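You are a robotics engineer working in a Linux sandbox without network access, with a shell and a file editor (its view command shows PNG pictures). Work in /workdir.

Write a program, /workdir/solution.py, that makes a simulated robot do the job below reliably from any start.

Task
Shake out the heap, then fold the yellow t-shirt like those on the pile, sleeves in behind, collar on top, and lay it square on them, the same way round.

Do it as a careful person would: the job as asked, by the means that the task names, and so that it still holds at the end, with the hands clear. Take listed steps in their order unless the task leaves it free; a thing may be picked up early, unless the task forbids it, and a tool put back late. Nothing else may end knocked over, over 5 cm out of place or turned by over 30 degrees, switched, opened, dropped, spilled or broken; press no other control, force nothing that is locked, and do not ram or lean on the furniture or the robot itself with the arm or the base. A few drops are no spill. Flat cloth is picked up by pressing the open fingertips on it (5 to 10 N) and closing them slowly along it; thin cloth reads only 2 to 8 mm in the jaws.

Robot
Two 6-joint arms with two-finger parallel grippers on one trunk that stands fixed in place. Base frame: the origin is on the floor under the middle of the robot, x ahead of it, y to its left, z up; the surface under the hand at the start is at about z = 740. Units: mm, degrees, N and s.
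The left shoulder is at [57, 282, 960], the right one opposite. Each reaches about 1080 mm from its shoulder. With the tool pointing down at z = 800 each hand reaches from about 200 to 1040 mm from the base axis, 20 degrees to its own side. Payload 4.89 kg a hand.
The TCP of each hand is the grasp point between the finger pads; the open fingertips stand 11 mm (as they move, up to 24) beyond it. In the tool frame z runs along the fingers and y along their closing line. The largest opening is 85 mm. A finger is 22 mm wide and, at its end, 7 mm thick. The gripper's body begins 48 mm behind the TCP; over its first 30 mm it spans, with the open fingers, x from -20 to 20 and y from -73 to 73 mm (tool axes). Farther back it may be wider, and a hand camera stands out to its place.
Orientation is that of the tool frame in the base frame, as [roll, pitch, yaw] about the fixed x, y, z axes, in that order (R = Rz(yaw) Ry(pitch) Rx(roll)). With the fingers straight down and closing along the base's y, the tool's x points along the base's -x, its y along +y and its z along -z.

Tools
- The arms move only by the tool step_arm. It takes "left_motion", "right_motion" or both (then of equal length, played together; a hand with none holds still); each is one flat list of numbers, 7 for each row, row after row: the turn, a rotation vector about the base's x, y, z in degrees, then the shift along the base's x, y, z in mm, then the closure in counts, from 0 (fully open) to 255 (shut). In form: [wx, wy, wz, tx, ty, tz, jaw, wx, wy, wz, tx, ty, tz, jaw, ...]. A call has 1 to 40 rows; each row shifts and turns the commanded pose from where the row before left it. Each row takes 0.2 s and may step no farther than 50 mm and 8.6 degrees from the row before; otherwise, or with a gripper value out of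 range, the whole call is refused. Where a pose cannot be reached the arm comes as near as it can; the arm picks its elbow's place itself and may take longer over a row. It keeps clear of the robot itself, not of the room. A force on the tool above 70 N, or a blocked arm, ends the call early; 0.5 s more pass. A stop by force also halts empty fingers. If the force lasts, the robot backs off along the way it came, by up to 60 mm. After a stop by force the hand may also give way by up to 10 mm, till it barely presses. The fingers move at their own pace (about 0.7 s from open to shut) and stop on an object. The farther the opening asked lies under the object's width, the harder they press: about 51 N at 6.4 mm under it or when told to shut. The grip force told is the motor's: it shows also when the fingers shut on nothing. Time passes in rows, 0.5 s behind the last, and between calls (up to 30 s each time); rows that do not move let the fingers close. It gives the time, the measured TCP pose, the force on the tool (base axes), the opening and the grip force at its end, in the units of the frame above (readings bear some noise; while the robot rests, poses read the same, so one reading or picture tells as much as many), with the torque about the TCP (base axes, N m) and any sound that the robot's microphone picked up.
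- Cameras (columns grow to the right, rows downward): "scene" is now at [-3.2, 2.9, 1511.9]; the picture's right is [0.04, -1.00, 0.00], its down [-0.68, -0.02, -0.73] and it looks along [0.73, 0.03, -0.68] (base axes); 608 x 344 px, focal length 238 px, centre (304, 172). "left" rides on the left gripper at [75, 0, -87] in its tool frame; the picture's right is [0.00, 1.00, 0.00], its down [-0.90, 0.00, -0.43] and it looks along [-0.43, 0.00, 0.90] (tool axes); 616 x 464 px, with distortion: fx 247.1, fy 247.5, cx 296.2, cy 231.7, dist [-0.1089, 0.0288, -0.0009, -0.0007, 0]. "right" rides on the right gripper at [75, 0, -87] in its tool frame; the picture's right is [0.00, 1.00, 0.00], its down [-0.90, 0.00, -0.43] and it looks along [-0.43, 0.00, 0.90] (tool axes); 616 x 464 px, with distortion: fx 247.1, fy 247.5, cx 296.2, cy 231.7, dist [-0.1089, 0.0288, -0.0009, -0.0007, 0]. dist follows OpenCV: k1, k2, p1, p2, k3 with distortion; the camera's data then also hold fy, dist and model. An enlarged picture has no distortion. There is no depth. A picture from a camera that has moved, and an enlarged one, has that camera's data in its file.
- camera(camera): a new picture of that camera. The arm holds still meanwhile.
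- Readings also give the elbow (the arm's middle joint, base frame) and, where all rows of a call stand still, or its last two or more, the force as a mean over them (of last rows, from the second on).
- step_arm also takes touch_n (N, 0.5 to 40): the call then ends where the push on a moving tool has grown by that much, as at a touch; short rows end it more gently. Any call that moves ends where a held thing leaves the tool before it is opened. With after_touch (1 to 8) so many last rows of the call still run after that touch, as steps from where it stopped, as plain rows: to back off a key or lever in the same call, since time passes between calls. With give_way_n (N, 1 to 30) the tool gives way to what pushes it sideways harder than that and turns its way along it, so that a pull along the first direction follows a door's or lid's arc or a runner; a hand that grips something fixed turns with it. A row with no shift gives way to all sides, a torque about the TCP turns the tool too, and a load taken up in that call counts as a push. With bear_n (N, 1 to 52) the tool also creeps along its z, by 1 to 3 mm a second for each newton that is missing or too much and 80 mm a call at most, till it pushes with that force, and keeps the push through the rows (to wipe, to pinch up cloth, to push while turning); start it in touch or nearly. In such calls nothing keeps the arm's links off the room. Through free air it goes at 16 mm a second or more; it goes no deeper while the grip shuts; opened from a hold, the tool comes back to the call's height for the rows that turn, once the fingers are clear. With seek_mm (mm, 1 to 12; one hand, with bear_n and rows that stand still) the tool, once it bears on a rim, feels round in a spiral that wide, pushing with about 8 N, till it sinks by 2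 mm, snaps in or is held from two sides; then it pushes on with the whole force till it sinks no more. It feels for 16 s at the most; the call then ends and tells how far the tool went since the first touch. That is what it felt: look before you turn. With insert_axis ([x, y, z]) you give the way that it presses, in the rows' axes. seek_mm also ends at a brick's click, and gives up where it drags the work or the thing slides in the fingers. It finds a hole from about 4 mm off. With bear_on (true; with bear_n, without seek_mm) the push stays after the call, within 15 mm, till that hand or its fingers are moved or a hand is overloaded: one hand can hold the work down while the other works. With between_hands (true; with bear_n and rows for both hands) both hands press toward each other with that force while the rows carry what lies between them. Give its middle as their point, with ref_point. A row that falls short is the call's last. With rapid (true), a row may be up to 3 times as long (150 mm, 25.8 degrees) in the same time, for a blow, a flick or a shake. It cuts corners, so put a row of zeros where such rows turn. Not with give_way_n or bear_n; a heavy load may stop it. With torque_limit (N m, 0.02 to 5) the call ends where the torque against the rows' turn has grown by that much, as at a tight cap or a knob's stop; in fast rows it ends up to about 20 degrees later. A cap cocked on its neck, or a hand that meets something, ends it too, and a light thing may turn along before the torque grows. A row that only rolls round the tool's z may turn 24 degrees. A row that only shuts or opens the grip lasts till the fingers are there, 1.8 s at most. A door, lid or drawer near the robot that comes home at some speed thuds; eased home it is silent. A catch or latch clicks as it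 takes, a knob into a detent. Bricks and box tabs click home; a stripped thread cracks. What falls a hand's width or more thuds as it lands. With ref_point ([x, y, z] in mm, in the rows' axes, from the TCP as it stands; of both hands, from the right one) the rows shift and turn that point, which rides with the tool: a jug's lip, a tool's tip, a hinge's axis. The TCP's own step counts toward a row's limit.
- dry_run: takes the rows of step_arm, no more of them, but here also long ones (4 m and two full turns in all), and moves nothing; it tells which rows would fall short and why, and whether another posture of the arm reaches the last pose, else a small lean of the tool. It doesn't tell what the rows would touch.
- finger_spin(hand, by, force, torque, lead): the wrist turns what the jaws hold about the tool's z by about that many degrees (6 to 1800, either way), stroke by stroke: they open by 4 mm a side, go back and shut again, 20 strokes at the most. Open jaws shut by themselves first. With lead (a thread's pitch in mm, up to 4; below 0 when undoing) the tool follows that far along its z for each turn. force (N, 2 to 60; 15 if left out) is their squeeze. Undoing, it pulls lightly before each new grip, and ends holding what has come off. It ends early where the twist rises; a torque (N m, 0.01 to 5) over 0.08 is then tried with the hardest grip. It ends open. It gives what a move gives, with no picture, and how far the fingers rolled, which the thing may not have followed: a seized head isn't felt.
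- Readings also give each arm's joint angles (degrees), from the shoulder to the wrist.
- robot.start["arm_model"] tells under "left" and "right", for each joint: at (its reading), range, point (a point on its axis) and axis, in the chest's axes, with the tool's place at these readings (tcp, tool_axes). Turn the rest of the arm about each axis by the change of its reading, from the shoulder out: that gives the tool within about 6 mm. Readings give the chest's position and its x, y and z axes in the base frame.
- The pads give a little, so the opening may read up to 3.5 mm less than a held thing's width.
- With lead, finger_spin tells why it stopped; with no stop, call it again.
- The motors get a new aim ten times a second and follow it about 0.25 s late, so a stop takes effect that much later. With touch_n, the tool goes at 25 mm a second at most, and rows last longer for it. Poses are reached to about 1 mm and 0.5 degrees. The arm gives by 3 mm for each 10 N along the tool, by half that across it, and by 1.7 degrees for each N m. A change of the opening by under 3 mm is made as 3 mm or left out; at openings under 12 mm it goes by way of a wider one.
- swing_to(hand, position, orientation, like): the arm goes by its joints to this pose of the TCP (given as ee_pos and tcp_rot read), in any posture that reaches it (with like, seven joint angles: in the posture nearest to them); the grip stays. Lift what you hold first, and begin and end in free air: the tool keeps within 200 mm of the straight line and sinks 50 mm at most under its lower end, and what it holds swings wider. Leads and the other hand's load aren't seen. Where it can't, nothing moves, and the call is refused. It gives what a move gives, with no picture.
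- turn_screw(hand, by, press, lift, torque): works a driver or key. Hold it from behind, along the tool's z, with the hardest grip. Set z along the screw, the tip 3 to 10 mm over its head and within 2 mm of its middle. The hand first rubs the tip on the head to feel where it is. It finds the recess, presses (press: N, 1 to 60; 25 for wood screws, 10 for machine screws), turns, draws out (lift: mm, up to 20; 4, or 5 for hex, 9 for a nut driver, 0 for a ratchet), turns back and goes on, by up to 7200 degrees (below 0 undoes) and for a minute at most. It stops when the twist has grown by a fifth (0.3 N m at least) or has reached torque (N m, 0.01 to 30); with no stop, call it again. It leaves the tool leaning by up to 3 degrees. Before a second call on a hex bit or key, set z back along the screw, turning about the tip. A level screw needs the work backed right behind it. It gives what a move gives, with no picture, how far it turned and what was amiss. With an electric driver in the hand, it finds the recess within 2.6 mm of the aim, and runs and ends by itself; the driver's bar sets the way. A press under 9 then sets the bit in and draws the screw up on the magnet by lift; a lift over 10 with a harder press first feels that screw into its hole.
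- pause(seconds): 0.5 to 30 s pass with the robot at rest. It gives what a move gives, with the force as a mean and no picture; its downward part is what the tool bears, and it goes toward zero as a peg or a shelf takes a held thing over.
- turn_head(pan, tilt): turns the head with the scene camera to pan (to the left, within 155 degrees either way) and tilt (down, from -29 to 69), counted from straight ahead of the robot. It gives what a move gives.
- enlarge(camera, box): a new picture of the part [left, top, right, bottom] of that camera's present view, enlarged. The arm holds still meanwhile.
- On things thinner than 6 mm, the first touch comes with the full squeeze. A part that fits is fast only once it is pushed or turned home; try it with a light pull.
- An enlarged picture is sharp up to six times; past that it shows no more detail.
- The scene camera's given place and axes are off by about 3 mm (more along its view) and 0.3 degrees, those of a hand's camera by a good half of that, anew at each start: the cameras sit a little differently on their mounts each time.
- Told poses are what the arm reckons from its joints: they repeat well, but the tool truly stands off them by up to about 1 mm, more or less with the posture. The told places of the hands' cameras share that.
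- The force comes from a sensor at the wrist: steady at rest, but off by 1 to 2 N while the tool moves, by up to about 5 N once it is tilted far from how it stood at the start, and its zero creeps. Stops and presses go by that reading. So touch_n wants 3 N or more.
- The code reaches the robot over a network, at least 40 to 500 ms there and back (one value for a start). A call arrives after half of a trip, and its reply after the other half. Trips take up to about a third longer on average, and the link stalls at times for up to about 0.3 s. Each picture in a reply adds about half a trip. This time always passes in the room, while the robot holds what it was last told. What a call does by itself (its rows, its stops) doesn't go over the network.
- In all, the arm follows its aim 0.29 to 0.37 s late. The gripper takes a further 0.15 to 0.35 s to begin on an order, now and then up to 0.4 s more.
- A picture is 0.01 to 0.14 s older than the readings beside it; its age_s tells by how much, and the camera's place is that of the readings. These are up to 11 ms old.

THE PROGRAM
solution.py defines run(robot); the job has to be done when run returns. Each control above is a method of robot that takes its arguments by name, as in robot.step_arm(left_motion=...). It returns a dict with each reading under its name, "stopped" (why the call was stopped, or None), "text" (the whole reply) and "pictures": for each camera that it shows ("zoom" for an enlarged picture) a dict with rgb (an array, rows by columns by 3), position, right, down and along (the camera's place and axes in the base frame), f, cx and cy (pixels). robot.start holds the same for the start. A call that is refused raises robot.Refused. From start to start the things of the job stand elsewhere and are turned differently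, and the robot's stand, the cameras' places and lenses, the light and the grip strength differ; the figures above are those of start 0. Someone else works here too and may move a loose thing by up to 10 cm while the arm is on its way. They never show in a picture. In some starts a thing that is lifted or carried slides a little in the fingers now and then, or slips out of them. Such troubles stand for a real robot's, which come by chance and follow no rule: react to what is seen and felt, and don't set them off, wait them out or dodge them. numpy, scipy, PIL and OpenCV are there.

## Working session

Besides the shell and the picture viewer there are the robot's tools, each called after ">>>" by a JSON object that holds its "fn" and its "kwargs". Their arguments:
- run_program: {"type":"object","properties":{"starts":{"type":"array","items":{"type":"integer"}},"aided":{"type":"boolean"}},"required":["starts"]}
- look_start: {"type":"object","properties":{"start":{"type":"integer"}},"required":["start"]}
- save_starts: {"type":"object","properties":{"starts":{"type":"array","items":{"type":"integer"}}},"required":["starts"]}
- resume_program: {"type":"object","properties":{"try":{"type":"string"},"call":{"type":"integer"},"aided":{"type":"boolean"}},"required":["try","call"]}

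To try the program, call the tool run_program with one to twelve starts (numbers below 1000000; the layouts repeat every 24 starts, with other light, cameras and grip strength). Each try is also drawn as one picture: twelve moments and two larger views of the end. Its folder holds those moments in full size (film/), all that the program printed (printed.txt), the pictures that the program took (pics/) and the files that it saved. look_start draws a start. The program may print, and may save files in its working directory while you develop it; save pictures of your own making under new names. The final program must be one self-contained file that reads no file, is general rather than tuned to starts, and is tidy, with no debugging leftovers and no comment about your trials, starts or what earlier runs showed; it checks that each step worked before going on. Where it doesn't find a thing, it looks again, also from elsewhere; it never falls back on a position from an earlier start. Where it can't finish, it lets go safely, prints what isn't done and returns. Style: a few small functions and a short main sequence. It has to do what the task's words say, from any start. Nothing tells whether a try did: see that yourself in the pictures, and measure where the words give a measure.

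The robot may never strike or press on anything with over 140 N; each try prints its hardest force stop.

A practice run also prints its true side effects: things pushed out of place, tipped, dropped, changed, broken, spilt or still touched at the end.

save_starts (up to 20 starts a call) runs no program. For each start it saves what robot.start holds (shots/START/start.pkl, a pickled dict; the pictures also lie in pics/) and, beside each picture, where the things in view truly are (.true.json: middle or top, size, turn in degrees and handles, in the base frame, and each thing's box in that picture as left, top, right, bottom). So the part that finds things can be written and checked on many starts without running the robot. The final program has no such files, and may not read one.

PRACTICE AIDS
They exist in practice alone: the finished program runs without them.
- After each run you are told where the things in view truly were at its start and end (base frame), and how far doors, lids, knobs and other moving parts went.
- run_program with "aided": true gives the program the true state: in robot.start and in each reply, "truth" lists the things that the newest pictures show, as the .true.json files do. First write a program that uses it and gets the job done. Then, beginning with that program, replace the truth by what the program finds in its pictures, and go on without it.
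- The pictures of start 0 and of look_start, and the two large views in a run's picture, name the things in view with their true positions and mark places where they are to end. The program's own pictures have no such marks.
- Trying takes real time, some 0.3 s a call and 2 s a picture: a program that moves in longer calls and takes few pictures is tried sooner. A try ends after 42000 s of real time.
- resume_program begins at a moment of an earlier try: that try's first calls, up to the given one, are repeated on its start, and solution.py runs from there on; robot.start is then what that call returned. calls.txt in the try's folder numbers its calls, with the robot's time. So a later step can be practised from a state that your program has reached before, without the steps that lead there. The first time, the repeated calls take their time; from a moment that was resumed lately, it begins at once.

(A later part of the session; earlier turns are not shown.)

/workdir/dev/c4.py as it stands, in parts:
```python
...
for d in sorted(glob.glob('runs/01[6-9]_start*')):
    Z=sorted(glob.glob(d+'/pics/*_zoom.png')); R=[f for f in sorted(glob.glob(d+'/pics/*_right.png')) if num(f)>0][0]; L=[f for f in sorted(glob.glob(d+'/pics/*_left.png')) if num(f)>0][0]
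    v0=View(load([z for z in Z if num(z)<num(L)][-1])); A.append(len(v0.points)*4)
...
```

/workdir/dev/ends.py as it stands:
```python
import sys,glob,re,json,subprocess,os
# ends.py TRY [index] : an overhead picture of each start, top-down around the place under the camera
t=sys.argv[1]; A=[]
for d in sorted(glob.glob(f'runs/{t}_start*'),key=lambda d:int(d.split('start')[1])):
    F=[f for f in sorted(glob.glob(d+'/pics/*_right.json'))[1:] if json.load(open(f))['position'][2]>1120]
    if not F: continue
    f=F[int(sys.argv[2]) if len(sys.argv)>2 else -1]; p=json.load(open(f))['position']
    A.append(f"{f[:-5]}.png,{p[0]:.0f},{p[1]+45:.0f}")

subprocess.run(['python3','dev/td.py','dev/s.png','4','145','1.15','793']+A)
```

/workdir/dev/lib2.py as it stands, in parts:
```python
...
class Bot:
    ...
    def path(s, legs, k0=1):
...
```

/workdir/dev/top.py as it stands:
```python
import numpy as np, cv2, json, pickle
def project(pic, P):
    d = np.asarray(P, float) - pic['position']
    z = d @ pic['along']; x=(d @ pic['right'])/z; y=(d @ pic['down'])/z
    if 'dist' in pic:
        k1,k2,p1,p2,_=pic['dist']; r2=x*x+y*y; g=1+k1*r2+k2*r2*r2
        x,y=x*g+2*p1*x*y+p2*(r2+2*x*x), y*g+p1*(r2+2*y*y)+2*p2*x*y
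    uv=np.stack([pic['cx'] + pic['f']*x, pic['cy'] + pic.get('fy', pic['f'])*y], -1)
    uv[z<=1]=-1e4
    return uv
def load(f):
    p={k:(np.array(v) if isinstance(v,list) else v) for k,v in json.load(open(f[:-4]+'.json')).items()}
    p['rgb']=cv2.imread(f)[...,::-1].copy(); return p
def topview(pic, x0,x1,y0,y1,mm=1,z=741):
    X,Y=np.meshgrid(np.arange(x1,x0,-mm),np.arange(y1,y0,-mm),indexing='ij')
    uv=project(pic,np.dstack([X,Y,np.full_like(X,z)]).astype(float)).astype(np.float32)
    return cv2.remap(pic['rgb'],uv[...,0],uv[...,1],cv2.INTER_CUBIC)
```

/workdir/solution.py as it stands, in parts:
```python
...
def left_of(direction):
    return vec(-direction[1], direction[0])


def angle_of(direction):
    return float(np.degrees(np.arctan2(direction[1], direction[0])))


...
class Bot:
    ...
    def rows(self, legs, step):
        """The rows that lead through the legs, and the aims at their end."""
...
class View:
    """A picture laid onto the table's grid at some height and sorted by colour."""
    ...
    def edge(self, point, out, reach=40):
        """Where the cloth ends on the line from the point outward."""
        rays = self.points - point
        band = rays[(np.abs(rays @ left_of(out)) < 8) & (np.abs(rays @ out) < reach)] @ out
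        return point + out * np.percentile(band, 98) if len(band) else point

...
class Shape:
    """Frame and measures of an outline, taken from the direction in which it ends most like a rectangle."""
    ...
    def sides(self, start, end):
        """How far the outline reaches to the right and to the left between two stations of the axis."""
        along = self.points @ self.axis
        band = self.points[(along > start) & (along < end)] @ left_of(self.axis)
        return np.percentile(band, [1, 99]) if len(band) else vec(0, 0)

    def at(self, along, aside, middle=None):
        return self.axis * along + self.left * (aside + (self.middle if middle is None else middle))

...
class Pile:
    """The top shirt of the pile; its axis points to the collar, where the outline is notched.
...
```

View /workdir/dev/s.png

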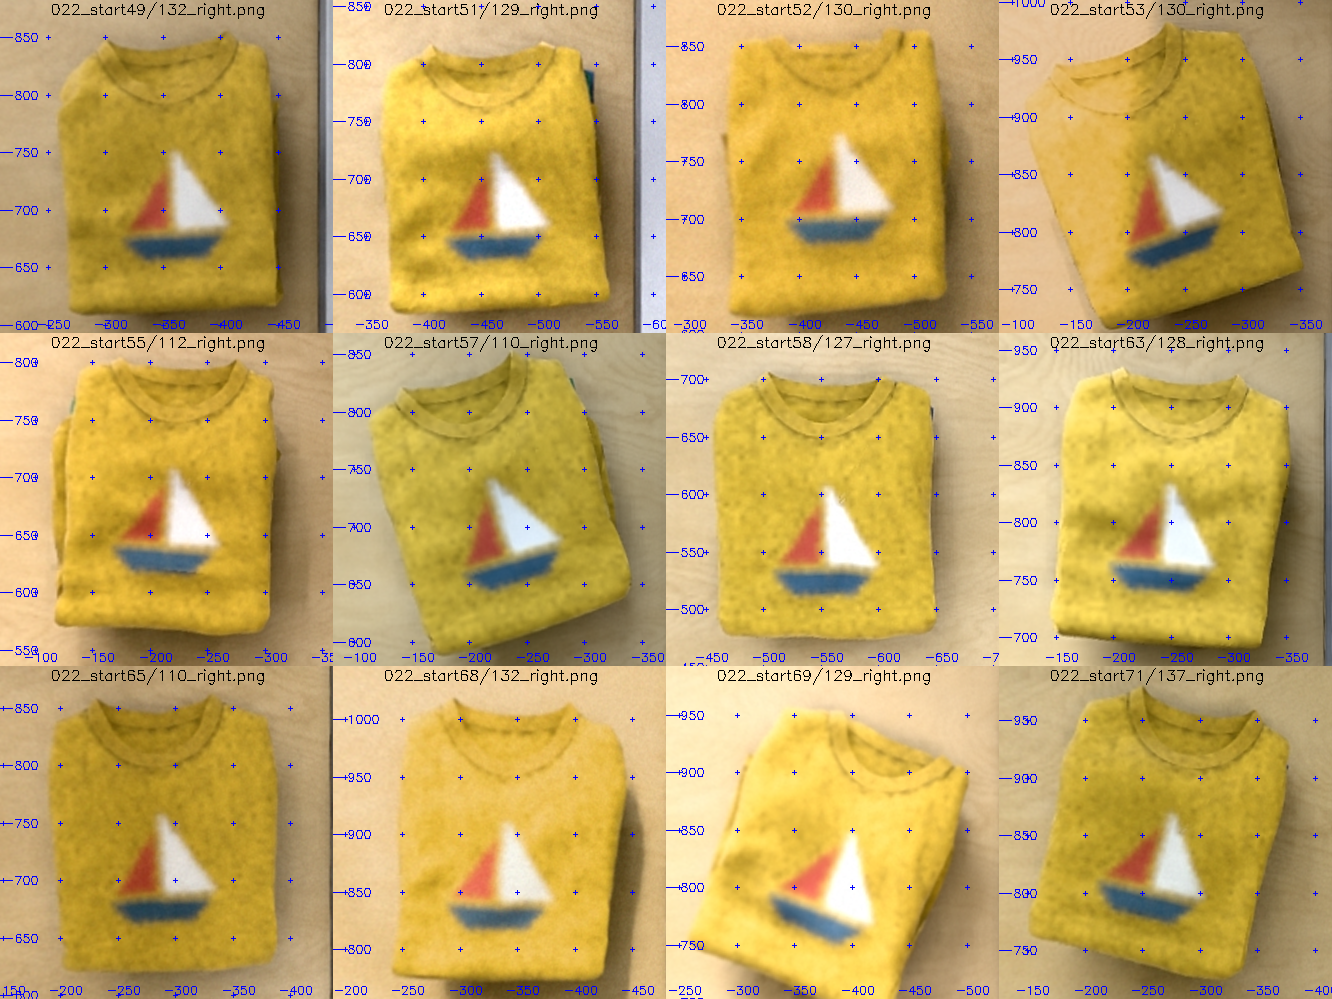

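```bash
cd /workdir; cat > dev/meas.py <<'E'
import sys,glob,json,numpy as np,cv2
sys.path[:0]=['/workdir','/workdir/dev']
from solution import *
from top import load
num=lambda f:int(f.split('/')[-1][:3])
def notch(P,axis):
    """lateral middle of the collar: between the two tips at the end that axis points to"""
    a,l=P@axis,P@left_of(axis); bins=np.arange(l.min(),l.max(),3); top=np.array([a[(l>=b)&(l<b+3)].max(initial=-1e9) for b in bins])
    best=max(((top[i]+top[j]-2*np.median(top[i+6:j-5])+0.5*(top[i]+top[j]),i,j) for i in range(len(bins)) for j in range(i+30,min(i+43,len(bins)))))
    return (bins[best[1]]+bins[best[2]])/2+1.5
for t in sys.argv[1:]:
  for d in sorted(glob.glob(f'runs/{t}_start*'),key=lambda d:int(d.split('start')[1])):
    F=[f[:-5]+'.png' for f in sorted(glob.glob(d+'/pics/*_right.json'))[1:] if json.load(open(f))['position'][2]>1120]
    if not F: continue
    L=max(num(f) for f in glob.glob(d+'/pics/*_left.png')); before=[f for f in F if num(f)<L][-1]; after=[f for f in F if num(f)>L][0]
    pile=Pile(load(before),41); a,l=pile.axis,left_of(pile.axis); c=pile.centre+2*a; pic=load(after)
    pts=lambda z: View(pic,z).points-c
    near=np.percentile(pts(60)@a,0.3); P=pts(45); far=np.percentile(P@a,99.8); Q=pts(52)
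    band=lambda lo,hi: np.percentile((Q@l)[(Q@a>lo)&(Q@a<hi)],[0.5,99.5])
    top,mid,bot=band(50,80),band(-40,50),band(-100,-70); col=notch(P,a)
    print(d[5:],f'near {near+114.5:+.0f} far {far-114.5:+.0f} | length {far-near-229:+.0f} | right/left beyond pile: top {-top[0]-94.5:+.0f}/{top[1]-94.5:+.0f} mid {-mid[0]-94.5:+.0f}/{mid[1]-94.5:+.0f} fold {-bot[0]-94.5:+.0f}/{bot[1]-94.5:+.0f} | collar off pile {col:+.0f}, off packet {col-top.mean():+.0f}')
E
python3 dev/meas.py 018 019 022; python3 - <<'E'
import sys,glob,cv2,numpy as np
sys.path[:0]=['/workdir/dev']
from top import load,topview
num=lambda f:int(f.split('/')[-1][:3]); rows=[]
for s in (53,69,55):
    d=f'runs/022_start{s}/pics'; L=[num(f) for f in sorted(glob.glob(d+'/*_left.png'))]; Z=sorted(glob.glob(d+'/*_zoom.png')); ims=[]
    for k in (2,3,4,5,6):
        f=[z for z in Z if num(z)<L[k]][-1]; cy={53:100,69:0,55:110}[s]
        im=topview(load(f),330,860,cy-270,cy+270,1.6)[...,::-1].copy(); cv2.putText(im,f'{s}:{num(f)}',(3,14),0,0.5,(0,0,255),2); ims.append(im)
    rows.append(np.hstack(ims))
cv2.imwrite('dev/s2.png',np.vstack(rows))
E
```

```text
018_start25 near -10 far -6 | length +5 | right/left beyond pile: top -2/+1 mid +2/+4 fold +1/+0 | collar off pile +7, off packet +6
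018_start27 near +2 far +3 | length +0 | right/left beyond pile: top -3/+2 mid -1/+3 fold -0/-0 | collar off pile +2, off packet -0
018_start28 near -7 far -2 | length +5 | right/left beyond pile: top +3/-1 mid +3/+1 fold +2/-3 | collar off pile +2, off packet +5
018_start29 near -5 far +1 | length +6 | right/left beyond pile: top +1/+5 mid +1/+8 fold +3/-4 | collar off pile +11, off packet +9
018_start31 near -3 far +1 | length +5 | right/left beyond pile: top +1/+8 mid +3/+6 fold +1/+1 | collar off pile +7, off packet +3
018_start33 near -6 far -2 | length +4 | right/left beyond pile: top +0/+2 mid -0/+3 fold -6/+1 | collar off pile -2, off packet -3
018_start34 near -8 far -2 | length +6 | right/left beyond pile: top -9/+6 mid -9/+7 fold -7/+6 | collar off pile +4, off packet -4
018_start39 near -3 far -4 | length -1 | right/left beyond pile: top +5/-5 mid +4/-2 fold +3/-6 | collar off pile -1, off packet +4
018_start41 near -8 far +4 | length +12 | right/left beyond pile: top +2/+3 mid +3/+3 fold +4/-5 | collar off pile +3, off packet +2
018_start44 near +3 far +4 | length +1 | right/left beyond pile: top +0/+3 mid +4/+4 fold +0/+0 | collar off pile -11, off packet -13
018_start45 near -6 far +4 | length +10 | right/left beyond pile: top -4/+3 mid -3/+2 fold -1/+3 | collar off pile +2, off packet -1
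018_start47 near -9 far -1 | length +8 | right/left beyond pile: top -3/-3 mid -2/-5 fold -4/+2 | collar off pile -5, off packet -5
019_start48 near -7 far +2 | length +9 | right/left beyond pile: top +3/+4 mid +2/+4 fold -2/+4 | collar off pile -7, off packet -7
019_start54 near -6 far -7 | length -2 | right/left beyond pile: top -10/+5 mid -9/+7 fold -5/+4 | collar off pile +8, off packet +0
019_start56 near -8 far -3 | length +5 | right/left beyond pile: top -5/-3 mid -1/+3 fold -9/+5 | collar off pile +8, off packet +7
019_start59 near -3 far +2 | length +5 | right/left beyond pile: top -4/+4 mid -2/+3 fold -1/+3 | collar off pile -8, off packet -12
019_start60 near -6 far -2 | length +4 | right/left beyond pile: top +0/-2 mid +2/+6 fold +1/-0 | collar off pile -16, off packet -15
019_start61 near -6 far +1 | length +8 | right/left beyond pile: top +4/+3 mid +5/+5 fold +1/-3 | collar off pile +11, off packet +11
019_start62 near -4 far +4 | length +8 | right/left beyond pile: top +1/+8 mid +1/+5 fold -1/+2 | collar off pile +0, off packet -3
019_start64 near -5 far +1 | length +6 | right/left beyond pile: top +1/+12 mid +2/+11 fold -1/+5 | collar off pile +6, off packet +1
019_start66 near -5 far +1 | length +6 | right/left beyond pile: top -6/+4 mid +1/+8 fold -6/+9 | collar off pile +4, off packet -1
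019_start67 near -5 far -3 | length +2 | right/left beyond pile: top -2/+8 mid +3/+9 fold -1/+4 | collar off pile +8, off packet +2
019_start70 near -10 far -5 | length +5 | right/left beyond pile: top -0/-6 mid +1/-1 fold -1/-1 | collar off pile -10, off packet -7
022_start49 near -5 far +1 | length +6 | right/left beyond pile: top -1/-1 mid +0/-1 fold -3/-2 | collar off pile -3, off packet -3
022_start51 near +1 far -1 | length -2 | right/left beyond pile: top -7/+2 mid -6/+5 fold -6/+6 | collar off pile +5, off packet +0
022_start52 near -4 far +9 | length +13 | right/left beyond pile: top +2/-5 mid +6/-3 fold -0/-3 | collar off pile -3, off packet +1
022_start53 near -6 far +2 | length +8 | right/left beyond pile: top +3/+11 mid +3/+11 fold -4/+1 | collar off pile +19, off packet +15
022_start55 near -1 far +4 | length +5 | right/left beyond pile: top -1/+2 mid -0/+5 fold +0/-3 | collar off pile -8, off packet -10
022_start57 near -4 far +1 | length +5 | right/left beyond pile: top -5/+3 mid +0/+5 fold -5/+3 | collar off pile +7, off packet +3
022_start58 near +2 far -3 | length -5 | right/left beyond pile: top -4/+5 mid -5/+4 fold -2/+2 | collar off pile +3, off packet -2
022_start63 near -2 far +3 | length +5 | right/left beyond pile: top +9/-0 mid +8/-2 fold +3/-4 | collar off pile -5, off packet -0
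022_start65 near -6 far -0 | length +5 | right/left beyond pile: top -0/+8 mid +2/+8 fold +2/-1 | collar off pile +13, off packet +9
022_start68 near -10 far +1 | length +12 | right/left beyond pile: top +8/-5 mid +7/-3 fold -3/-2 | collar off pile +2, off packet +9
022_start69 near -1 far +2 | length +3 | right/left beyond pile: top -1/-1 mid +3/+1 fold -1/-2 | collar off pile -15, off packet -15
022_start71 near -2 far +1 | length +2 | right/left beyond pile: top -2/+2 mid -0/+4 fold +1/+2 | collar off pile +1, off packet -1
```

View /workdir/dev/s2.png

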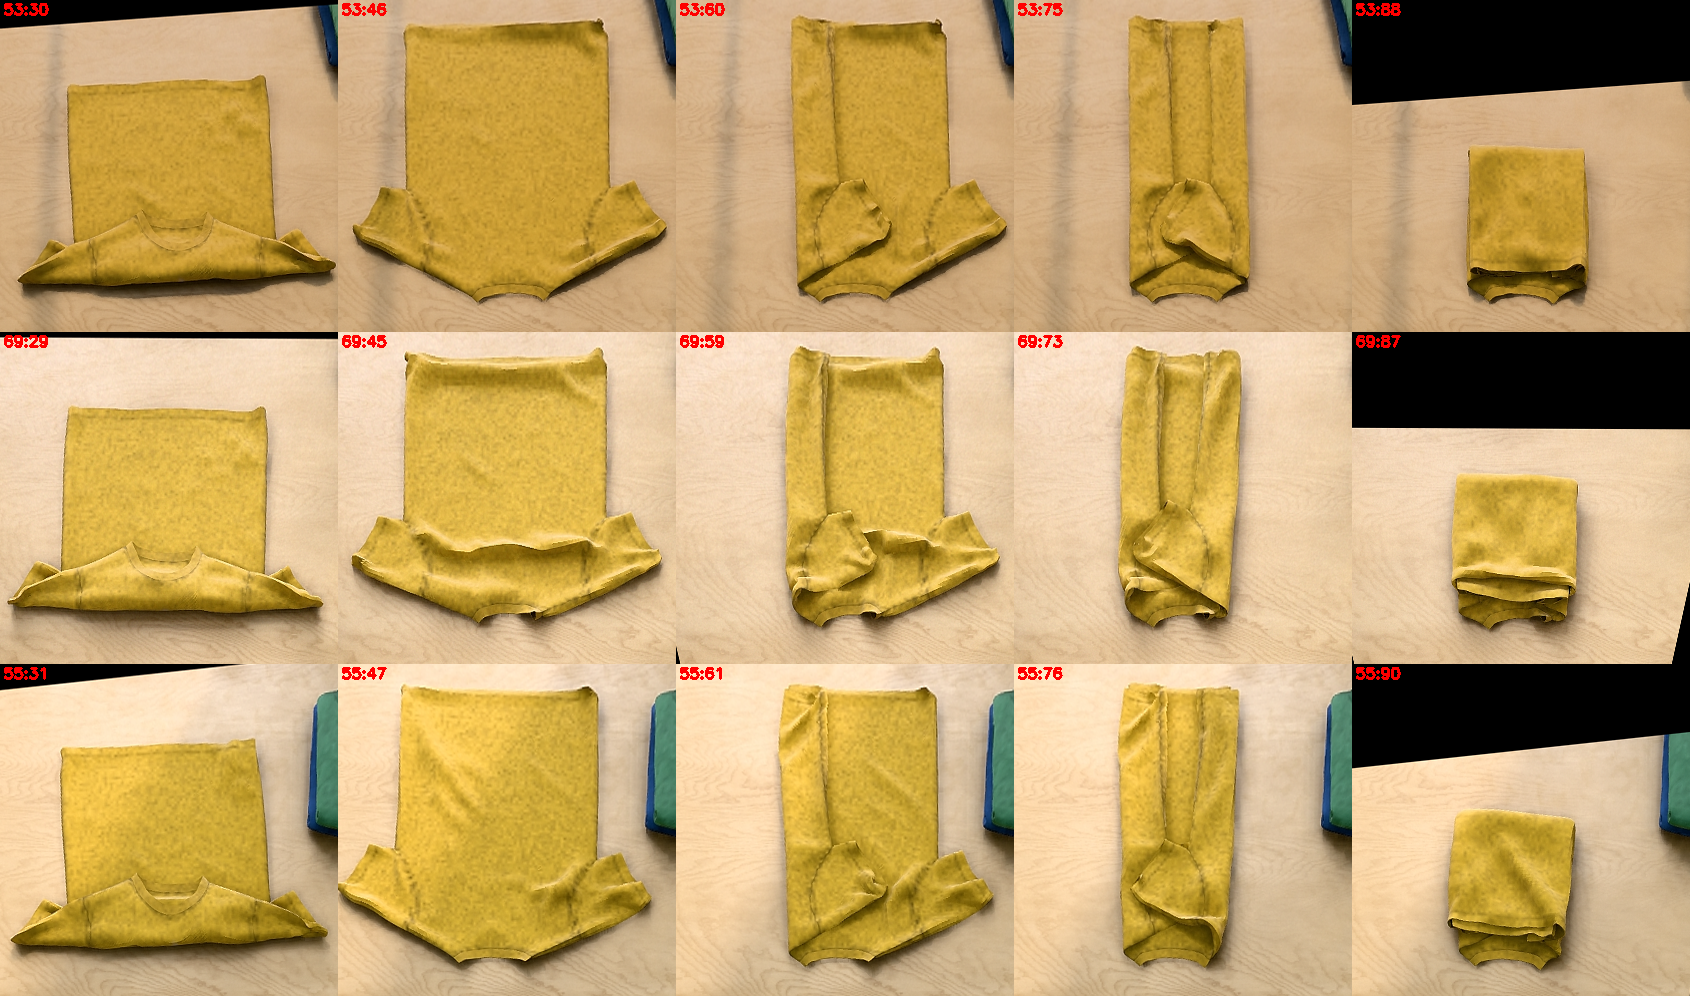

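>>> {"fn": "run_program", "kwargs": {"starts": [50,72,78,80,83,84,85,86,88,90,91,94], "aided": false}}

```text
start 50: the program ran to its end; ended at 171 s after 89 calls; force stops 0; side effects: none; picture: runs/023_start50/film.png
truly, at the start (base frame, mm): yellow t-shirt middle [693.0, -56.0, 762.0], its own corners (two of the hem, then the upper outer ends) [[637.0, -57.0, 743.0], [699.0, -52.0, 742.0], [698.0, -126.0, 741.0], [698.0, 67.0, 742.0]], the middle of its top edge [749.0, -42.0, 742.0], 22% lying open; folded green t-shirt middle [692.0, -319.0, 771.0], turned -92.0 degrees; folded blue t-shirt middle [702.0, -317.0, 750.0], turned -94.0 degrees
truly, at the end (base frame, mm): yellow t-shirt middle [675.0, -326.0, 793.0], its own corners (two of the hem, then the upper outer ends) [[754.0, -280.0, 788.0], [750.0, -372.0, 786.0], [718.0, -273.0, 795.0], [729.0, -373.0, 803.0]], the middle of its top edge [800.0, -334.0, 783.0], 31% lying open; folded green t-shirt middle [692.0, -319.0, 771.0], turned -92.0 degrees; folded blue t-shirt middle [702.0, -317.0, 750.0], turned -94.0 degrees
The shirt lies folded on the pile.

start 72: the program ran to its end; ended at 169 s after 104 calls; force stops 0; side effects: none; picture: runs/023_start72/film.png
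truly, at the start (base frame, mm): yellow t-shirt middle [802.0, 50.0, 762.0], its own corners (two of the hem, then the upper outer ends) [[755.0, 21.0, 743.0], [805.0, 56.0, 742.0], [842.0, -7.0, 741.0], [744.0, 158.0, 742.0]], the middle of its top edge [843.0, 91.0, 742.0], 22% lying open
truly, at the end (base frame, mm): yellow t-shirt middle [827.0, -245.0, 793.0], its own corners (two of the hem, then the upper outer ends) [[892.0, -191.0, 790.0], [911.0, -275.0, 787.0], [866.0, -198.0, 792.0], [878.0, -286.0, 804.0]], the middle of its top edge [948.0, -223.0, 783.0], 30% lying open
The shirt lies folded on the pile.

start 78: the program ran to its end; ended at 156 s after 88 calls; force stops 0; side effects: none; picture: runs/023_start78/film.png
truly, at the start (base frame, mm): yellow t-shirt middle [685.0, -69.0, 762.0], its own corners (two of the hem, then the upper outer ends) [[632.0, -84.0, 743.0], [690.0, -64.0, 742.0], [708.0, -135.0, 741.0], [660.0, 51.0, 742.0]], the middle of its top edge [736.0, -42.0, 742.0], 22% lying open; folded green t-shirt middle [751.0, -329.0, 771.0], turned -74.0 degrees; folded blue t-shirt middle [761.0, -317.0, 750.0], turned -77.0 degrees
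truly, at the end (base frame, mm): yellow t-shirt middle [739.0, -332.0, 794.0], its own corners (two of the hem, then the upper outer ends) [[795.0, -293.0, 787.0], [824.0, -352.0, 786.0], [766.0, -273.0, 792.0], [801.0, -363.0, 799.0]], the middle of its top edge [859.0, -293.0, 782.0], 30% lying open; folded green t-shirt middle [751.0, -329.0, 771.0], turned -74.0 degrees
The shirt lies folded on the pile.

start 80: the program ran to its end; ended at 148 s after 88 calls; force stops 0; side effects: none; picture: runs/023_start80/film.png
truly, at the start (base frame, mm): yellow t-shirt middle [688.0, 54.0, 762.0], its own corners (two of the hem, then the upper outer ends) [[633.0, 46.0, 743.0], [693.0, 58.0, 742.0], [701.0, -15.0, 741.0], [680.0, 177.0, 742.0]], the middle of its top edge [742.0, 74.0, 742.0], 22% lying open; folded green t-shirt middle [724.0, -216.0, 771.0], turned -101.0 degrees; folded blue t-shirt middle [734.0, -219.0, 750.0], turned -103.0 degrees
truly, at the end (base frame, mm): yellow t-shirt middle [711.0, -209.0, 795.0], its own corners (two of the hem, then the upper outer ends) [[817.0, -158.0, 787.0], [773.0, -271.0, 789.0], [756.0, -181.0, 791.0], [735.0, -261.0, 810.0]], the middle of its top edge [832.0, -210.0, 783.0], 29% lying open
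The shirt lies folded on the pile.

start 83: the program ran to its end; ended at 139 s after 89 calls; force stops 0; side effects: none; picture: runs/023_start83/film.png
truly, at the start (base frame, mm): yellow t-shirt middle [786.0, 3.0, 762.0], its own corners (two of the hem, then the upper outer ends) [[748.0, -38.0, 743.0], [787.0, 10.0, 742.0], [840.0, -41.0, 741.0], [700.0, 92.0, 742.0]], the middle of its top edge [814.0, 54.0, 742.0], 22% lying open; folded green t-shirt middle [736.0, -230.0, 771.0], turned -103.0 degrees; folded blue t-shirt middle [745.0, -230.0, 750.0], turned -106.0 degrees
truly, at the end (base frame, mm): yellow t-shirt middle [722.0, -229.0, 794.0], its own corners (two of the hem, then the upper outer ends) [[803.0, -214.0, 788.0], [784.0, -298.0, 787.0], [774.0, -186.0, 793.0], [746.0, -287.0, 804.0]], the middle of its top edge [845.0, -261.0, 783.0], 29% lying open
The shirt lies folded on the pile.

start 84: the program ran to its end; ended at 168 s after 88 calls; force stops 0; side effects: none; picture: runs/023_start84/film.png
truly, at the start (base frame, mm): yellow t-shirt middle [803.0, 56.0, 762.0], its own corners (two of the hem, then the upper outer ends) [[766.0, 15.0, 743.0], [804.0, 63.0, 742.0], [858.0, 13.0, 741.0], [716.0, 144.0, 742.0]], the middle of its top edge [831.0, 107.0, 742.0], 22% lying open; folded green t-shirt middle [652.0, -235.0, 771.0], turned -96.0 degrees; folded blue t-shirt middle [662.0, -237.0, 750.0], turned -98.0 degrees
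truly, at the end (base frame, mm): yellow t-shirt middle [637.0, -234.0, 794.0], its own corners (two of the hem, then the upper outer ends) [[723.0, -189.0, 786.0], [711.0, -306.0, 787.0], [681.0, -195.0, 796.0], [672.0, -289.0, 802.0]], the middle of its top edge [759.0, -242.0, 783.0], 30% lying open; folded green t-shirt middle [652.0, -235.0, 771.0], turned -96.0 degrees; folded blue t-shirt middle [662.0, -237.0, 750.0], turned -98.0 degrees
The shirt lies folded on the pile.

start 85: the program ran to its end; ended at 164 s after 88 calls; force stops 0; side effects: none; picture: runs/023_start85/film.png
truly, at the start (base frame, mm): yellow t-shirt middle [786.0, 4.0, 762.0], its own corners (two of the hem, then the upper outer ends) [[745.0, -34.0, 743.0], [788.0, 11.0, 742.0], [837.0, -44.0, 741.0], [708.0, 99.0, 742.0]], the middle of its top edge [818.0, 52.0, 742.0], 22% lying open; folded green t-shirt middle [655.0, -227.0, 771.0], turned -100.0 degrees; folded blue t-shirt middle [665.0, -230.0, 750.0], turned -102.0 degrees
truly, at the end (base frame, mm): yellow t-shirt middle [646.0, -225.0, 793.0], its own corners (two of the hem, then the upper outer ends) [[734.0, -192.0, 788.0], [714.0, -322.0, 786.0], [686.0, -177.0, 792.0], [675.0, -275.0, 800.0]], the middle of its top edge [768.0, -245.0, 783.0], 30% lying open; folded green t-shirt middle [655.0, -227.0, 771.0], turned -100.0 degrees; folded blue t-shirt middle [665.0, -230.0, 750.0], turned -102.0 degrees
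The shirt lies folded on the pile.

start 86: the program ran to its end; ended at 182 s after 105 calls; force stops 0; side effects: none; picture: runs/023_start86/film.png
truly, at the start (base frame, mm): yellow t-shirt middle [733.0, 42.0, 762.0], its own corners (two of the hem, then the upper outer ends) [[689.0, 8.0, 743.0], [736.0, 49.0, 742.0], [779.0, -10.0, 741.0], [664.0, 144.0, 742.0]], the middle of its top edge [770.0, 87.0, 742.0], 22% lying open; folded green t-shirt middle [810.0, -240.0, 771.0], turned -87.0 degrees; folded blue t-shirt middle [821.0, -235.0, 750.0], turned -90.0 degrees
truly, at the end (base frame, mm): yellow t-shirt middle [793.0, -240.0, 794.0], its own corners (two of the hem, then the upper outer ends) [[861.0, -195.0, 790.0], [887.0, -295.0, 786.0], [832.0, -193.0, 800.0], [829.0, -275.0, 804.0]], the middle of its top edge [908.0, -205.0, 783.0], 29% lying open
The shirt lies folded on the pile.

start 88: the program ran to its end; ended at 200 s after 104 calls; force stops 0; side effects: none; picture: runs/023_start88/film.png
truly, at the start (base frame, mm): yellow t-shirt middle [768.0, 14.0, 762.0], its own corners (two of the hem, then the upper outer ends) [[726.0, -22.0, 743.0], [771.0, 20.0, 742.0], [816.0, -37.0, 741.0], [695.0, 113.0, 742.0]], the middle of its top edge [803.0, 60.0, 742.0], 22% lying open; folded green t-shirt middle [869.0, -237.0, 771.0], turned -91.0 degrees; folded blue t-shirt middle [879.0, -235.0, 750.0], turned -93.0 degrees; table lamp switch middle [836.0, -650.0, 842.0], slid to -0.0 (shut 0.0, open 2.0)
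truly, at the end (base frame, mm): yellow t-shirt middle [840.0, -235.0, 793.0], its own corners (two of the hem, then the upper outer ends) [[923.0, -208.0, 790.0], [914.0, -292.0, 787.0], [886.0, -189.0, 797.0], [876.0, -295.0, 803.0]], the middle of its top edge [963.0, -249.0, 783.0], 29% lying open
truly, parts that move: table lamp switch slides from 0 (shut) to 2 (open) mm: -0 at the start, -0 to -0 on the way, -0 at the end
The shirt lies folded on the pile.

start 90: the program ran to its end; ended at 172 s after 105 calls; force stops 0; side effects: none; picture: runs/023_start90/film.png
truly, at the start (base frame, mm): yellow t-shirt middle [833.0, 68.0, 762.0], its own corners (two of the hem, then the upper outer ends) [[791.0, 31.0, 743.0], [835.0, 74.0, 742.0], [882.0, 18.0, 741.0], [758.0, 165.0, 742.0]], the middle of its top edge [867.0, 114.0, 742.0], 22% lying open; folded green t-shirt middle [875.0, -228.0, 771.0], turned -95.0 degrees; folded blue t-shirt middle [885.0, -230.0, 750.0], turned -98.0 degrees
truly, at the end (base frame, mm): yellow t-shirt middle [849.0, -237.0, 793.0], its own corners (two of the hem, then the upper outer ends) [[921.0, -209.0, 788.0], [915.0, -296.0, 787.0], [902.0, -195.0, 793.0], [881.0, -283.0, 798.0]], the middle of its top edge [974.0, -270.0, 783.0], 31% lying open
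The shirt lies folded on the pile.

start 91: the program ran to its end; ended at 140 s after 88 calls; force stops 0; side effects: none; picture: runs/023_start91/film.png
truly, at the start (base frame, mm): yellow t-shirt middle [685.0, -108.0, 762.0], its own corners (two of the hem, then the upper outer ends) [[640.0, -141.0, 743.0], [688.0, -102.0, 742.0], [729.0, -163.0, 741.0], [619.0, -4.0, 742.0]], the middle of its top edge [723.0, -65.0, 742.0], 22% lying open; folded green t-shirt middle [653.0, -347.0, 771.0], turned -95.0 degrees; folded blue t-shirt middle [663.0, -348.0, 750.0], turned -97.0 degrees
truly, at the end (base frame, mm): yellow t-shirt middle [647.0, -344.0, 794.0], its own corners (two of the hem, then the upper outer ends) [[716.0, -306.0, 789.0], [717.0, -399.0, 787.0], [701.0, -293.0, 792.0], [690.0, -395.0, 806.0]], the middle of its top edge [766.0, -340.0, 783.0], 29% lying open; folded green t-shirt middle [653.0, -347.0, 771.0], turned -95.0 degrees; folded blue t-shirt middle [663.0, -348.0, 750.0], turned -97.0 degrees
The shirt lies folded on the pile.

start 94: the program ran to its end; ended at 186 s after 104 calls; force stops 0; side effects: none; picture: runs/023_start94/film.png
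truly, at the start (base frame, mm): yellow t-shirt middle [795.0, 25.0, 762.0], its own corners (two of the hem, then the upper outer ends) [[749.0, -5.0, 743.0], [798.0, 32.0, 742.0], [836.0, -31.0, 741.0], [735.0, 133.0, 742.0]], the middle of its top edge [836.0, 67.0, 742.0], 22% lying open; folded green t-shirt middle [924.0, -241.0, 771.0], turned -100.0 degrees; folded blue t-shirt middle [934.0, -244.0, 750.0], turned -102.0 degrees
truly, at the end (base frame, mm): yellow t-shirt middle [918.0, -238.0, 796.0], its own corners (two of the hem, then the upper outer ends) [[990.0, -202.0, 787.0], [987.0, -309.0, 789.0], [966.0, -194.0, 804.0], [963.0, -295.0, 809.0]], the middle of its top edge [1040.0, -260.0, 783.0], 29% lying open
The shirt lies folded on the pile.
```

```bash
cd /workdir; md5sum solution.py runs/023_start94/solution.py; cat runs/023_start*/printed.txt | sort | uniq -c; python3 dev/meas.py 023; python3 dev/ends.py 023; grep -nE "open\(|truth|pickle|json|log\(" solution.py
```

```text
b1ea71d872df0d27769fe87e45ba426e  solution.py
b1ea71d872df0d27769fe87e45ba426e  runs/023_start94/solution.py
     12 The shirt lies folded on the pile.
023_start50 near -8 far +3 | length +12 | right/left beyond pile: top +7/-6 mid +8/-5 fold +5/-9 | collar off pile -14, off packet -7
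023_start72 near -8 far -1 | length +7 | right/left beyond pile: top +2/+5 mid +3/+6 fold -2/+0 | collar off pile +6, off packet +4
023_start78 near -2 far +3 | length +6 | right/left beyond pile: top -2/+3 mid -2/+4 fold -3/+2 | collar off pile +5, off packet +2
023_start80 near -1 far -0 | length +1 | right/left beyond pile: top -6/+14 mid -4/+13 fold +1/+2 | collar off pile +25, off packet +15
023_start83 near -4 far +4 | length +8 | right/left beyond pile: top +1/-8 mid -1/-5 fold -2/+0 | collar off pile -8, off packet -3
023_start84 near -3 far +1 | length +4 | right/left beyond pile: top +2/+4 mid +4/+5 fold -2/+3 | collar off pile +2, off packet +1
023_start85 near +0 far +3 | length +3 | right/left beyond pile: top +6/+1 mid +6/+3 fold -3/+3 | collar off pile -1, off packet +1
023_start86 near -3 far +1 | length +5 | right/left beyond pile: top +7/+12 mid +7/+13 fold -4/+2 | collar off pile +26, off packet +24
023_start88 near -8 far -1 | length +6 | right/left beyond pile: top -5/+0 mid -3/-0 fold -5/-0 | collar off pile +2, off packet -0
023_start90 near -5 far +2 | length +8 | right/left beyond pile: top +6/-9 mid +5/-4 fold -3/+3 | collar off pile -18, off packet -11
023_start91 near +5 far +8 | length +3 | right/left beyond pile: top -9/+6 mid -5/+4 fold -2/+1 | collar off pile +18, off packet +11
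023_start94 near -3 far +1 | length +4 | right/left beyond pile: top -4/-1 mid -2/+5 fold -4/+1 | collar off pile -3, off packet -4
```

View /workdir/dev/s.png

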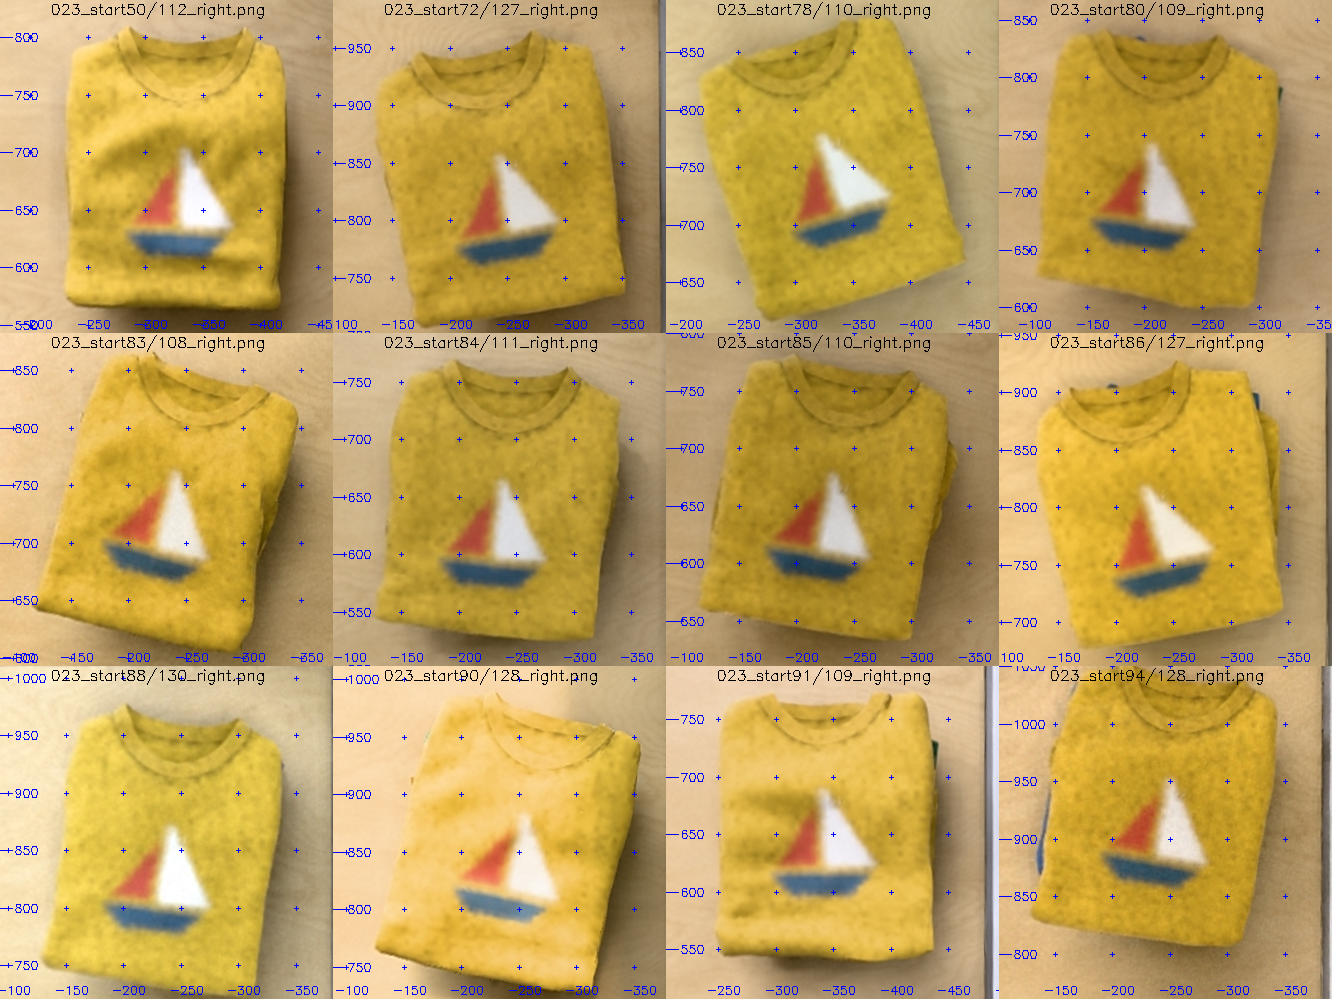

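```bash
cd /workdir; cat > dev/skew.py <<'E'
import sys,glob,json,numpy as np,cv2
sys.path[:0]=['/workdir','/workdir/dev']
from solution import *
from top import load,topview
src=open('dev/meas.py').read(); exec(src[src.index('num='):src.index('for t in sys.argv')])
R=[]
for t in ('018','019','022','023'):
  for d in sorted(glob.glob(f'runs/{t}_start*'),key=lambda d:int(d.split('start')[1])):
    F=[f[:-5]+'.png' for f in sorted(glob.glob(d+'/pics/*_right.json'))[1:] if json.load(open(f))['position'][2]>1120]
    if not F: continue
    Ls=[num(f) for f in sorted(glob.glob(d+'/pics/*_left.png'))]; L=Ls[-1]; Z=sorted(glob.glob(d+'/pics/*_zoom.png'))
    before=[f for f in F if num(f)<L][-1]; after=[f for f in F if num(f)>L][0]
    pile=Pile(load(before),41); a=pile.axis; P=View(load(after),45).points-pile.centre; col=notch(P,a); l=P@left_of(a); env=np.percentile(l[(P@a>30)&(P@a<80)],[0.5,99.5])
    first=num([f for f in F][0]); v=View(load([z for z in Z if num(z)<first][-1])); s=Shape(v.points)
    mid=np.mean(s.sides(s.far-80,s.far-30)); e=[v.edge(s.at(s.far,k*64,mid),s.axis) for k in (1,-1)]
    c0=-notch(v.points,-s.axis)-mid; foldang=np.degrees((e[0]-e[1])@s.axis/128); nearmid=np.mean(s.sides(s.near+40,s.near+90))-mid
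    v2=View(load([z for z in Z if num(z)<Ls[-2]][-1])); s2=Shape(v2.points); c2=-notch(v2.points,-s2.axis)-np.mean(s2.sides(s2.near+40,s2.near+90))
    R.append((col,env.mean(),np.ptp(env),c0,foldang,nearmid,c2,angle_of(s.axis),angle_of(a),pile.centre[1]-s.at(s.far,0)[1],s.length)); print(d[5:],np.round(R[-1],1).tolist())
R=np.array(R); N='collar envelope envwidth collar_flat foldangle nearmid collar_strip axis pileaxis dy length'.split()
for k in (0,1): print(N[k],{n:round(np.corrcoef(R[:,k],R[:,i])[0,1],2) for i,n in enumerate(N)})
X=np.c_[R[:,[3,4]],np.ones(len(R))]; b=np.linalg.lstsq(X,R[:,0],rcond=None)[0]; print(b.round(2),R[:,0].std().round(1),(R[:,0]-X@b).std().round(1))
rows=[]
for s in (86,80,90):
    d=f'runs/023_start{s}/pics'; L=[num(f) for f in sorted(glob.glob(d+'/*_left.png'))]; Z=sorted(glob.glob(d+'/*_zoom.png')); ims=[]
    for k in (3,4,5,6):
        f=[z for z in Z if num(z)<L[k]][-1]; cy=100
        im=topview(load(f),330,860,cy-270,cy+270,1.4)[...,::-1].copy(); cv2.putText(im,f'{s}:{num(f)}',(3,14),0,0.5,(0,0,255),2); ims.append(im)
    rows.append(np.hstack(ims))
cv2.imwrite('dev/s2.png',np.vstack(rows))
E
python3 dev/skew.py
```

```text
018_start25 [7.0, 2.0, 198.0, 1.5, 1.8, 2.0, -0.8, -0.0, -0.0, -294.0, 245.0]
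018_start27 [2.1, 2.7, 194.4, -5.4, -1.2, -1.4, -1.9, 0.6, 4.9, -356.3, 243.3]
018_start28 [2.3, -0.2, 199.2, 2.2, -1.8, 0.3, -0.7, -1.9, 3.7, -312.7, 246.1]
018_start29 [11.0, 3.8, 203.0, 5.7, -1.1, -1.4, 0.4, -0.2, 17.3, -279.7, 250.8]
018_start31 [6.9, 4.1, 203.4, 6.8, -1.5, 2.1, 4.5, 2.9, -2.1, -325.6, 240.9]
018_start33 [-2.2, 2.2, 197.5, 0.1, 1.9, 1.2, 1.3, 1.0, 16.1, -328.3, 249.2]
018_start34 [3.7, 8.7, 191.5, -8.8, -0.2, -1.3, -0.9, -2.9, -4.9, -443.0, 250.5]
018_start39 [-0.9, -2.8, 196.6, 1.7, 1.8, -1.3, -2.2, 0.9, -6.1, -234.8, 245.6]
018_start41 [2.7, 2.4, 200.5, 4.1, 2.1, 1.5, 2.8, 0.3, -1.6, -321.1, 249.2]
018_start44 [-11.5, 1.2, 200.9, -4.3, 1.6, -0.8, -3.7, 0.7, 4.9, -188.2, 236.8]
018_start45 [2.4, 4.3, 193.2, 0.6, -1.2, 0.1, -4.0, 1.5, -12.3, -178.5, 246.9]
018_start47 [-5.3, 0.5, 188.7, -8.7, 0.9, 0.2, -12.0, -0.9, -14.0, -171.0, 253.9]
019_start48 [-6.5, 1.9, 202.0, -10.9, -1.2, -1.2, -2.9, -1.3, 9.3, -258.8, 247.7]
019_start54 [7.6, 8.2, 189.3, -4.8, -0.7, 0.1, -10.2, -4.8, 16.3, -321.4, 249.4]
019_start56 [8.0, 2.8, 189.1, -7.3, -1.4, -1.8, 1.5, -1.3, -9.5, -324.8, 241.8]
019_start59 [-8.2, 4.4, 194.2, -9.3, 0.6, -1.1, -9.8, -2.1, -12.5, -340.5, 248.3]
019_start60 [-16.3, 2.3, 203.5, -21.1, 0.7, -0.1, -14.7, -3.6, -4.2, -326.0, 248.8]
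019_start61 [10.7, 0.5, 201.9, 11.2, 0.5, 0.7, 9.5, 1.3, -9.5, -335.7, 246.1]
019_start62 [0.0, 3.7, 202.5, -5.8, 3.6, -1.6, -5.3, -0.8, 7.1, -274.6, 249.1]
019_start64 [6.2, 6.1, 207.8, 2.7, 1.4, 0.1, -1.4, 1.4, -3.7, -233.4, 248.3]
019_start66 [4.2, 4.0, 198.0, -10.2, 0.6, 0.5, -10.6, 1.6, -7.3, -218.5, 244.0]
019_start67 [7.6, 4.0, 206.9, 6.8, 0.2, 1.3, 4.5, 0.2, -4.8, -339.6, 242.9]
019_start70 [-10.1, -0.4, 193.0, -12.5, -0.4, -0.8, -8.6, -0.4, -9.7, -132.3, 247.4]
022_start49 [-3.1, 0.5, 193.2, -6.6, 0.3, 0.1, -6.4, -2.3, 3.7, -294.9, 251.3]
022_start51 [5.2, 6.5, 190.9, -3.8, -0.2, -0.6, -5.2, -3.9, 5.0, -344.7, 246.7]
022_start52 [-2.5, -3.7, 193.5, -14.6, 1.2, -0.8, -11.7, -3.1, 3.6, -310.9, 242.1]
022_start53 [18.8, 5.0, 208.9, 11.9, 2.8, 0.9, 9.6, 0.5, 16.1, -271.8, 249.7]
022_start55 [-8.5, 3.0, 198.3, -8.8, -0.1, -2.9, -0.2, -5.4, -2.0, -330.2, 248.9]
022_start57 [6.7, 3.4, 196.2, 4.2, 2.0, 0.4, -0.6, 0.2, 16.3, -313.4, 249.3]
022_start58 [2.6, 5.2, 194.1, 7.4, 0.7, 0.5, 3.9, 0.7, 1.2, -441.2, 239.7]
022_start63 [-4.9, -4.4, 202.5, -2.0, 1.5, -0.2, -4.8, -2.1, -5.0, -256.3, 251.9]
022_start65 [13.0, 5.0, 202.0, 6.9, -0.7, 1.4, 7.3, 0.2, -0.0, -338.2, 249.4]
022_start68 [2.0, -5.3, 198.2, 4.2, 1.8, 0.6, 4.5, 1.0, 6.1, -174.8, 252.6]
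022_start69 [-14.8, 0.7, 195.4, -9.6, 1.3, -1.0, -14.9, -1.3, -13.4, -184.1, 245.5]
022_start71 [0.9, 3.1, 197.2, -0.1, 0.6, 0.2, -3.2, -0.3, -15.5, -150.9, 244.4]
023_start50 [-13.9, -5.2, 194.2, -5.4, 0.1, -0.9, -5.0, -3.6, -1.6, -316.5, 252.4]
023_start72 [6.2, 3.1, 203.6, 7.8, 2.4, 1.6, 1.7, 1.6, 9.5, -244.9, 249.7]
023_start78 [4.6, 3.7, 195.7, 1.6, 0.6, 0.4, 2.1, 0.6, 15.9, -332.6, 248.6]
023_start80 [24.9, 10.7, 203.3, 13.0, -1.3, -0.3, 13.0, 1.4, -10.1, -322.8, 246.8]
023_start83 [-7.9, -3.1, 187.3, -15.4, -1.0, -1.3, -6.7, -2.6, -11.8, -355.3, 242.3]
023_start84 [2.1, 2.3, 201.9, -0.1, 2.2, 0.4, 2.5, 1.2, -5.7, -333.7, 245.7]
023_start85 [-1.2, -2.2, 203.3, -4.2, 0.0, -2.6, -1.6, 0.1, -9.8, -331.5, 249.0]
023_start86 [26.4, 3.2, 215.6, 9.8, 2.2, -0.5, 9.6, 1.3, 7.3, -281.2, 246.8]
023_start88 [2.3, 3.5, 191.2, -0.5, -0.4, 0.1, 0.4, 0.5, -2.4, -225.3, 248.0]
023_start90 [-18.3, -5.9, 193.3, -7.2, -0.5, -0.1, -13.9, 0.4, -3.8, -208.7, 246.7]
023_start91 [18.2, 7.9, 191.2, 5.5, 2.2, 1.0, 1.6, -0.5, -3.4, -343.7, 236.6]
023_start94 [-2.5, 4.5, 195.1, -9.0, -0.1, 0.3, -3.1, -1.0, -12.3, -117.9, 252.6]
collar {'collar': np.float64(1.0), 'envelope': np.float64(0.59), 'envwidth': np.float64(0.39), 'collar_flat': np.float64(0.77), 'foldangle': np.float64(0.08), 'nearmid': np.float64(0.34), 'collar_strip': np.float64(0.77), 'axis': np.float64(0.41), 'pileaxis': np.float64(0.27), 'dy': np.float64(-0.27), 'length': np.float64(-0.12)}
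envelope {'collar': np.float64(0.59), 'envelope': np.float64(1.0), 'envwidth': np.float64(0.09), 'collar_flat': np.float64(0.31), 'foldangle': np.float64(-0.09), 'nearmid': np.float64(0.19), 'collar_strip': np.float64(0.35), 'axis': np.float64(0.08), 'pileaxis': np.float64(0.12), 'dy': np.float64(-0.29), 'length': np.float64(-0.13)}
[ 0.96 -0.55  3.59] 9.6 6.2
```

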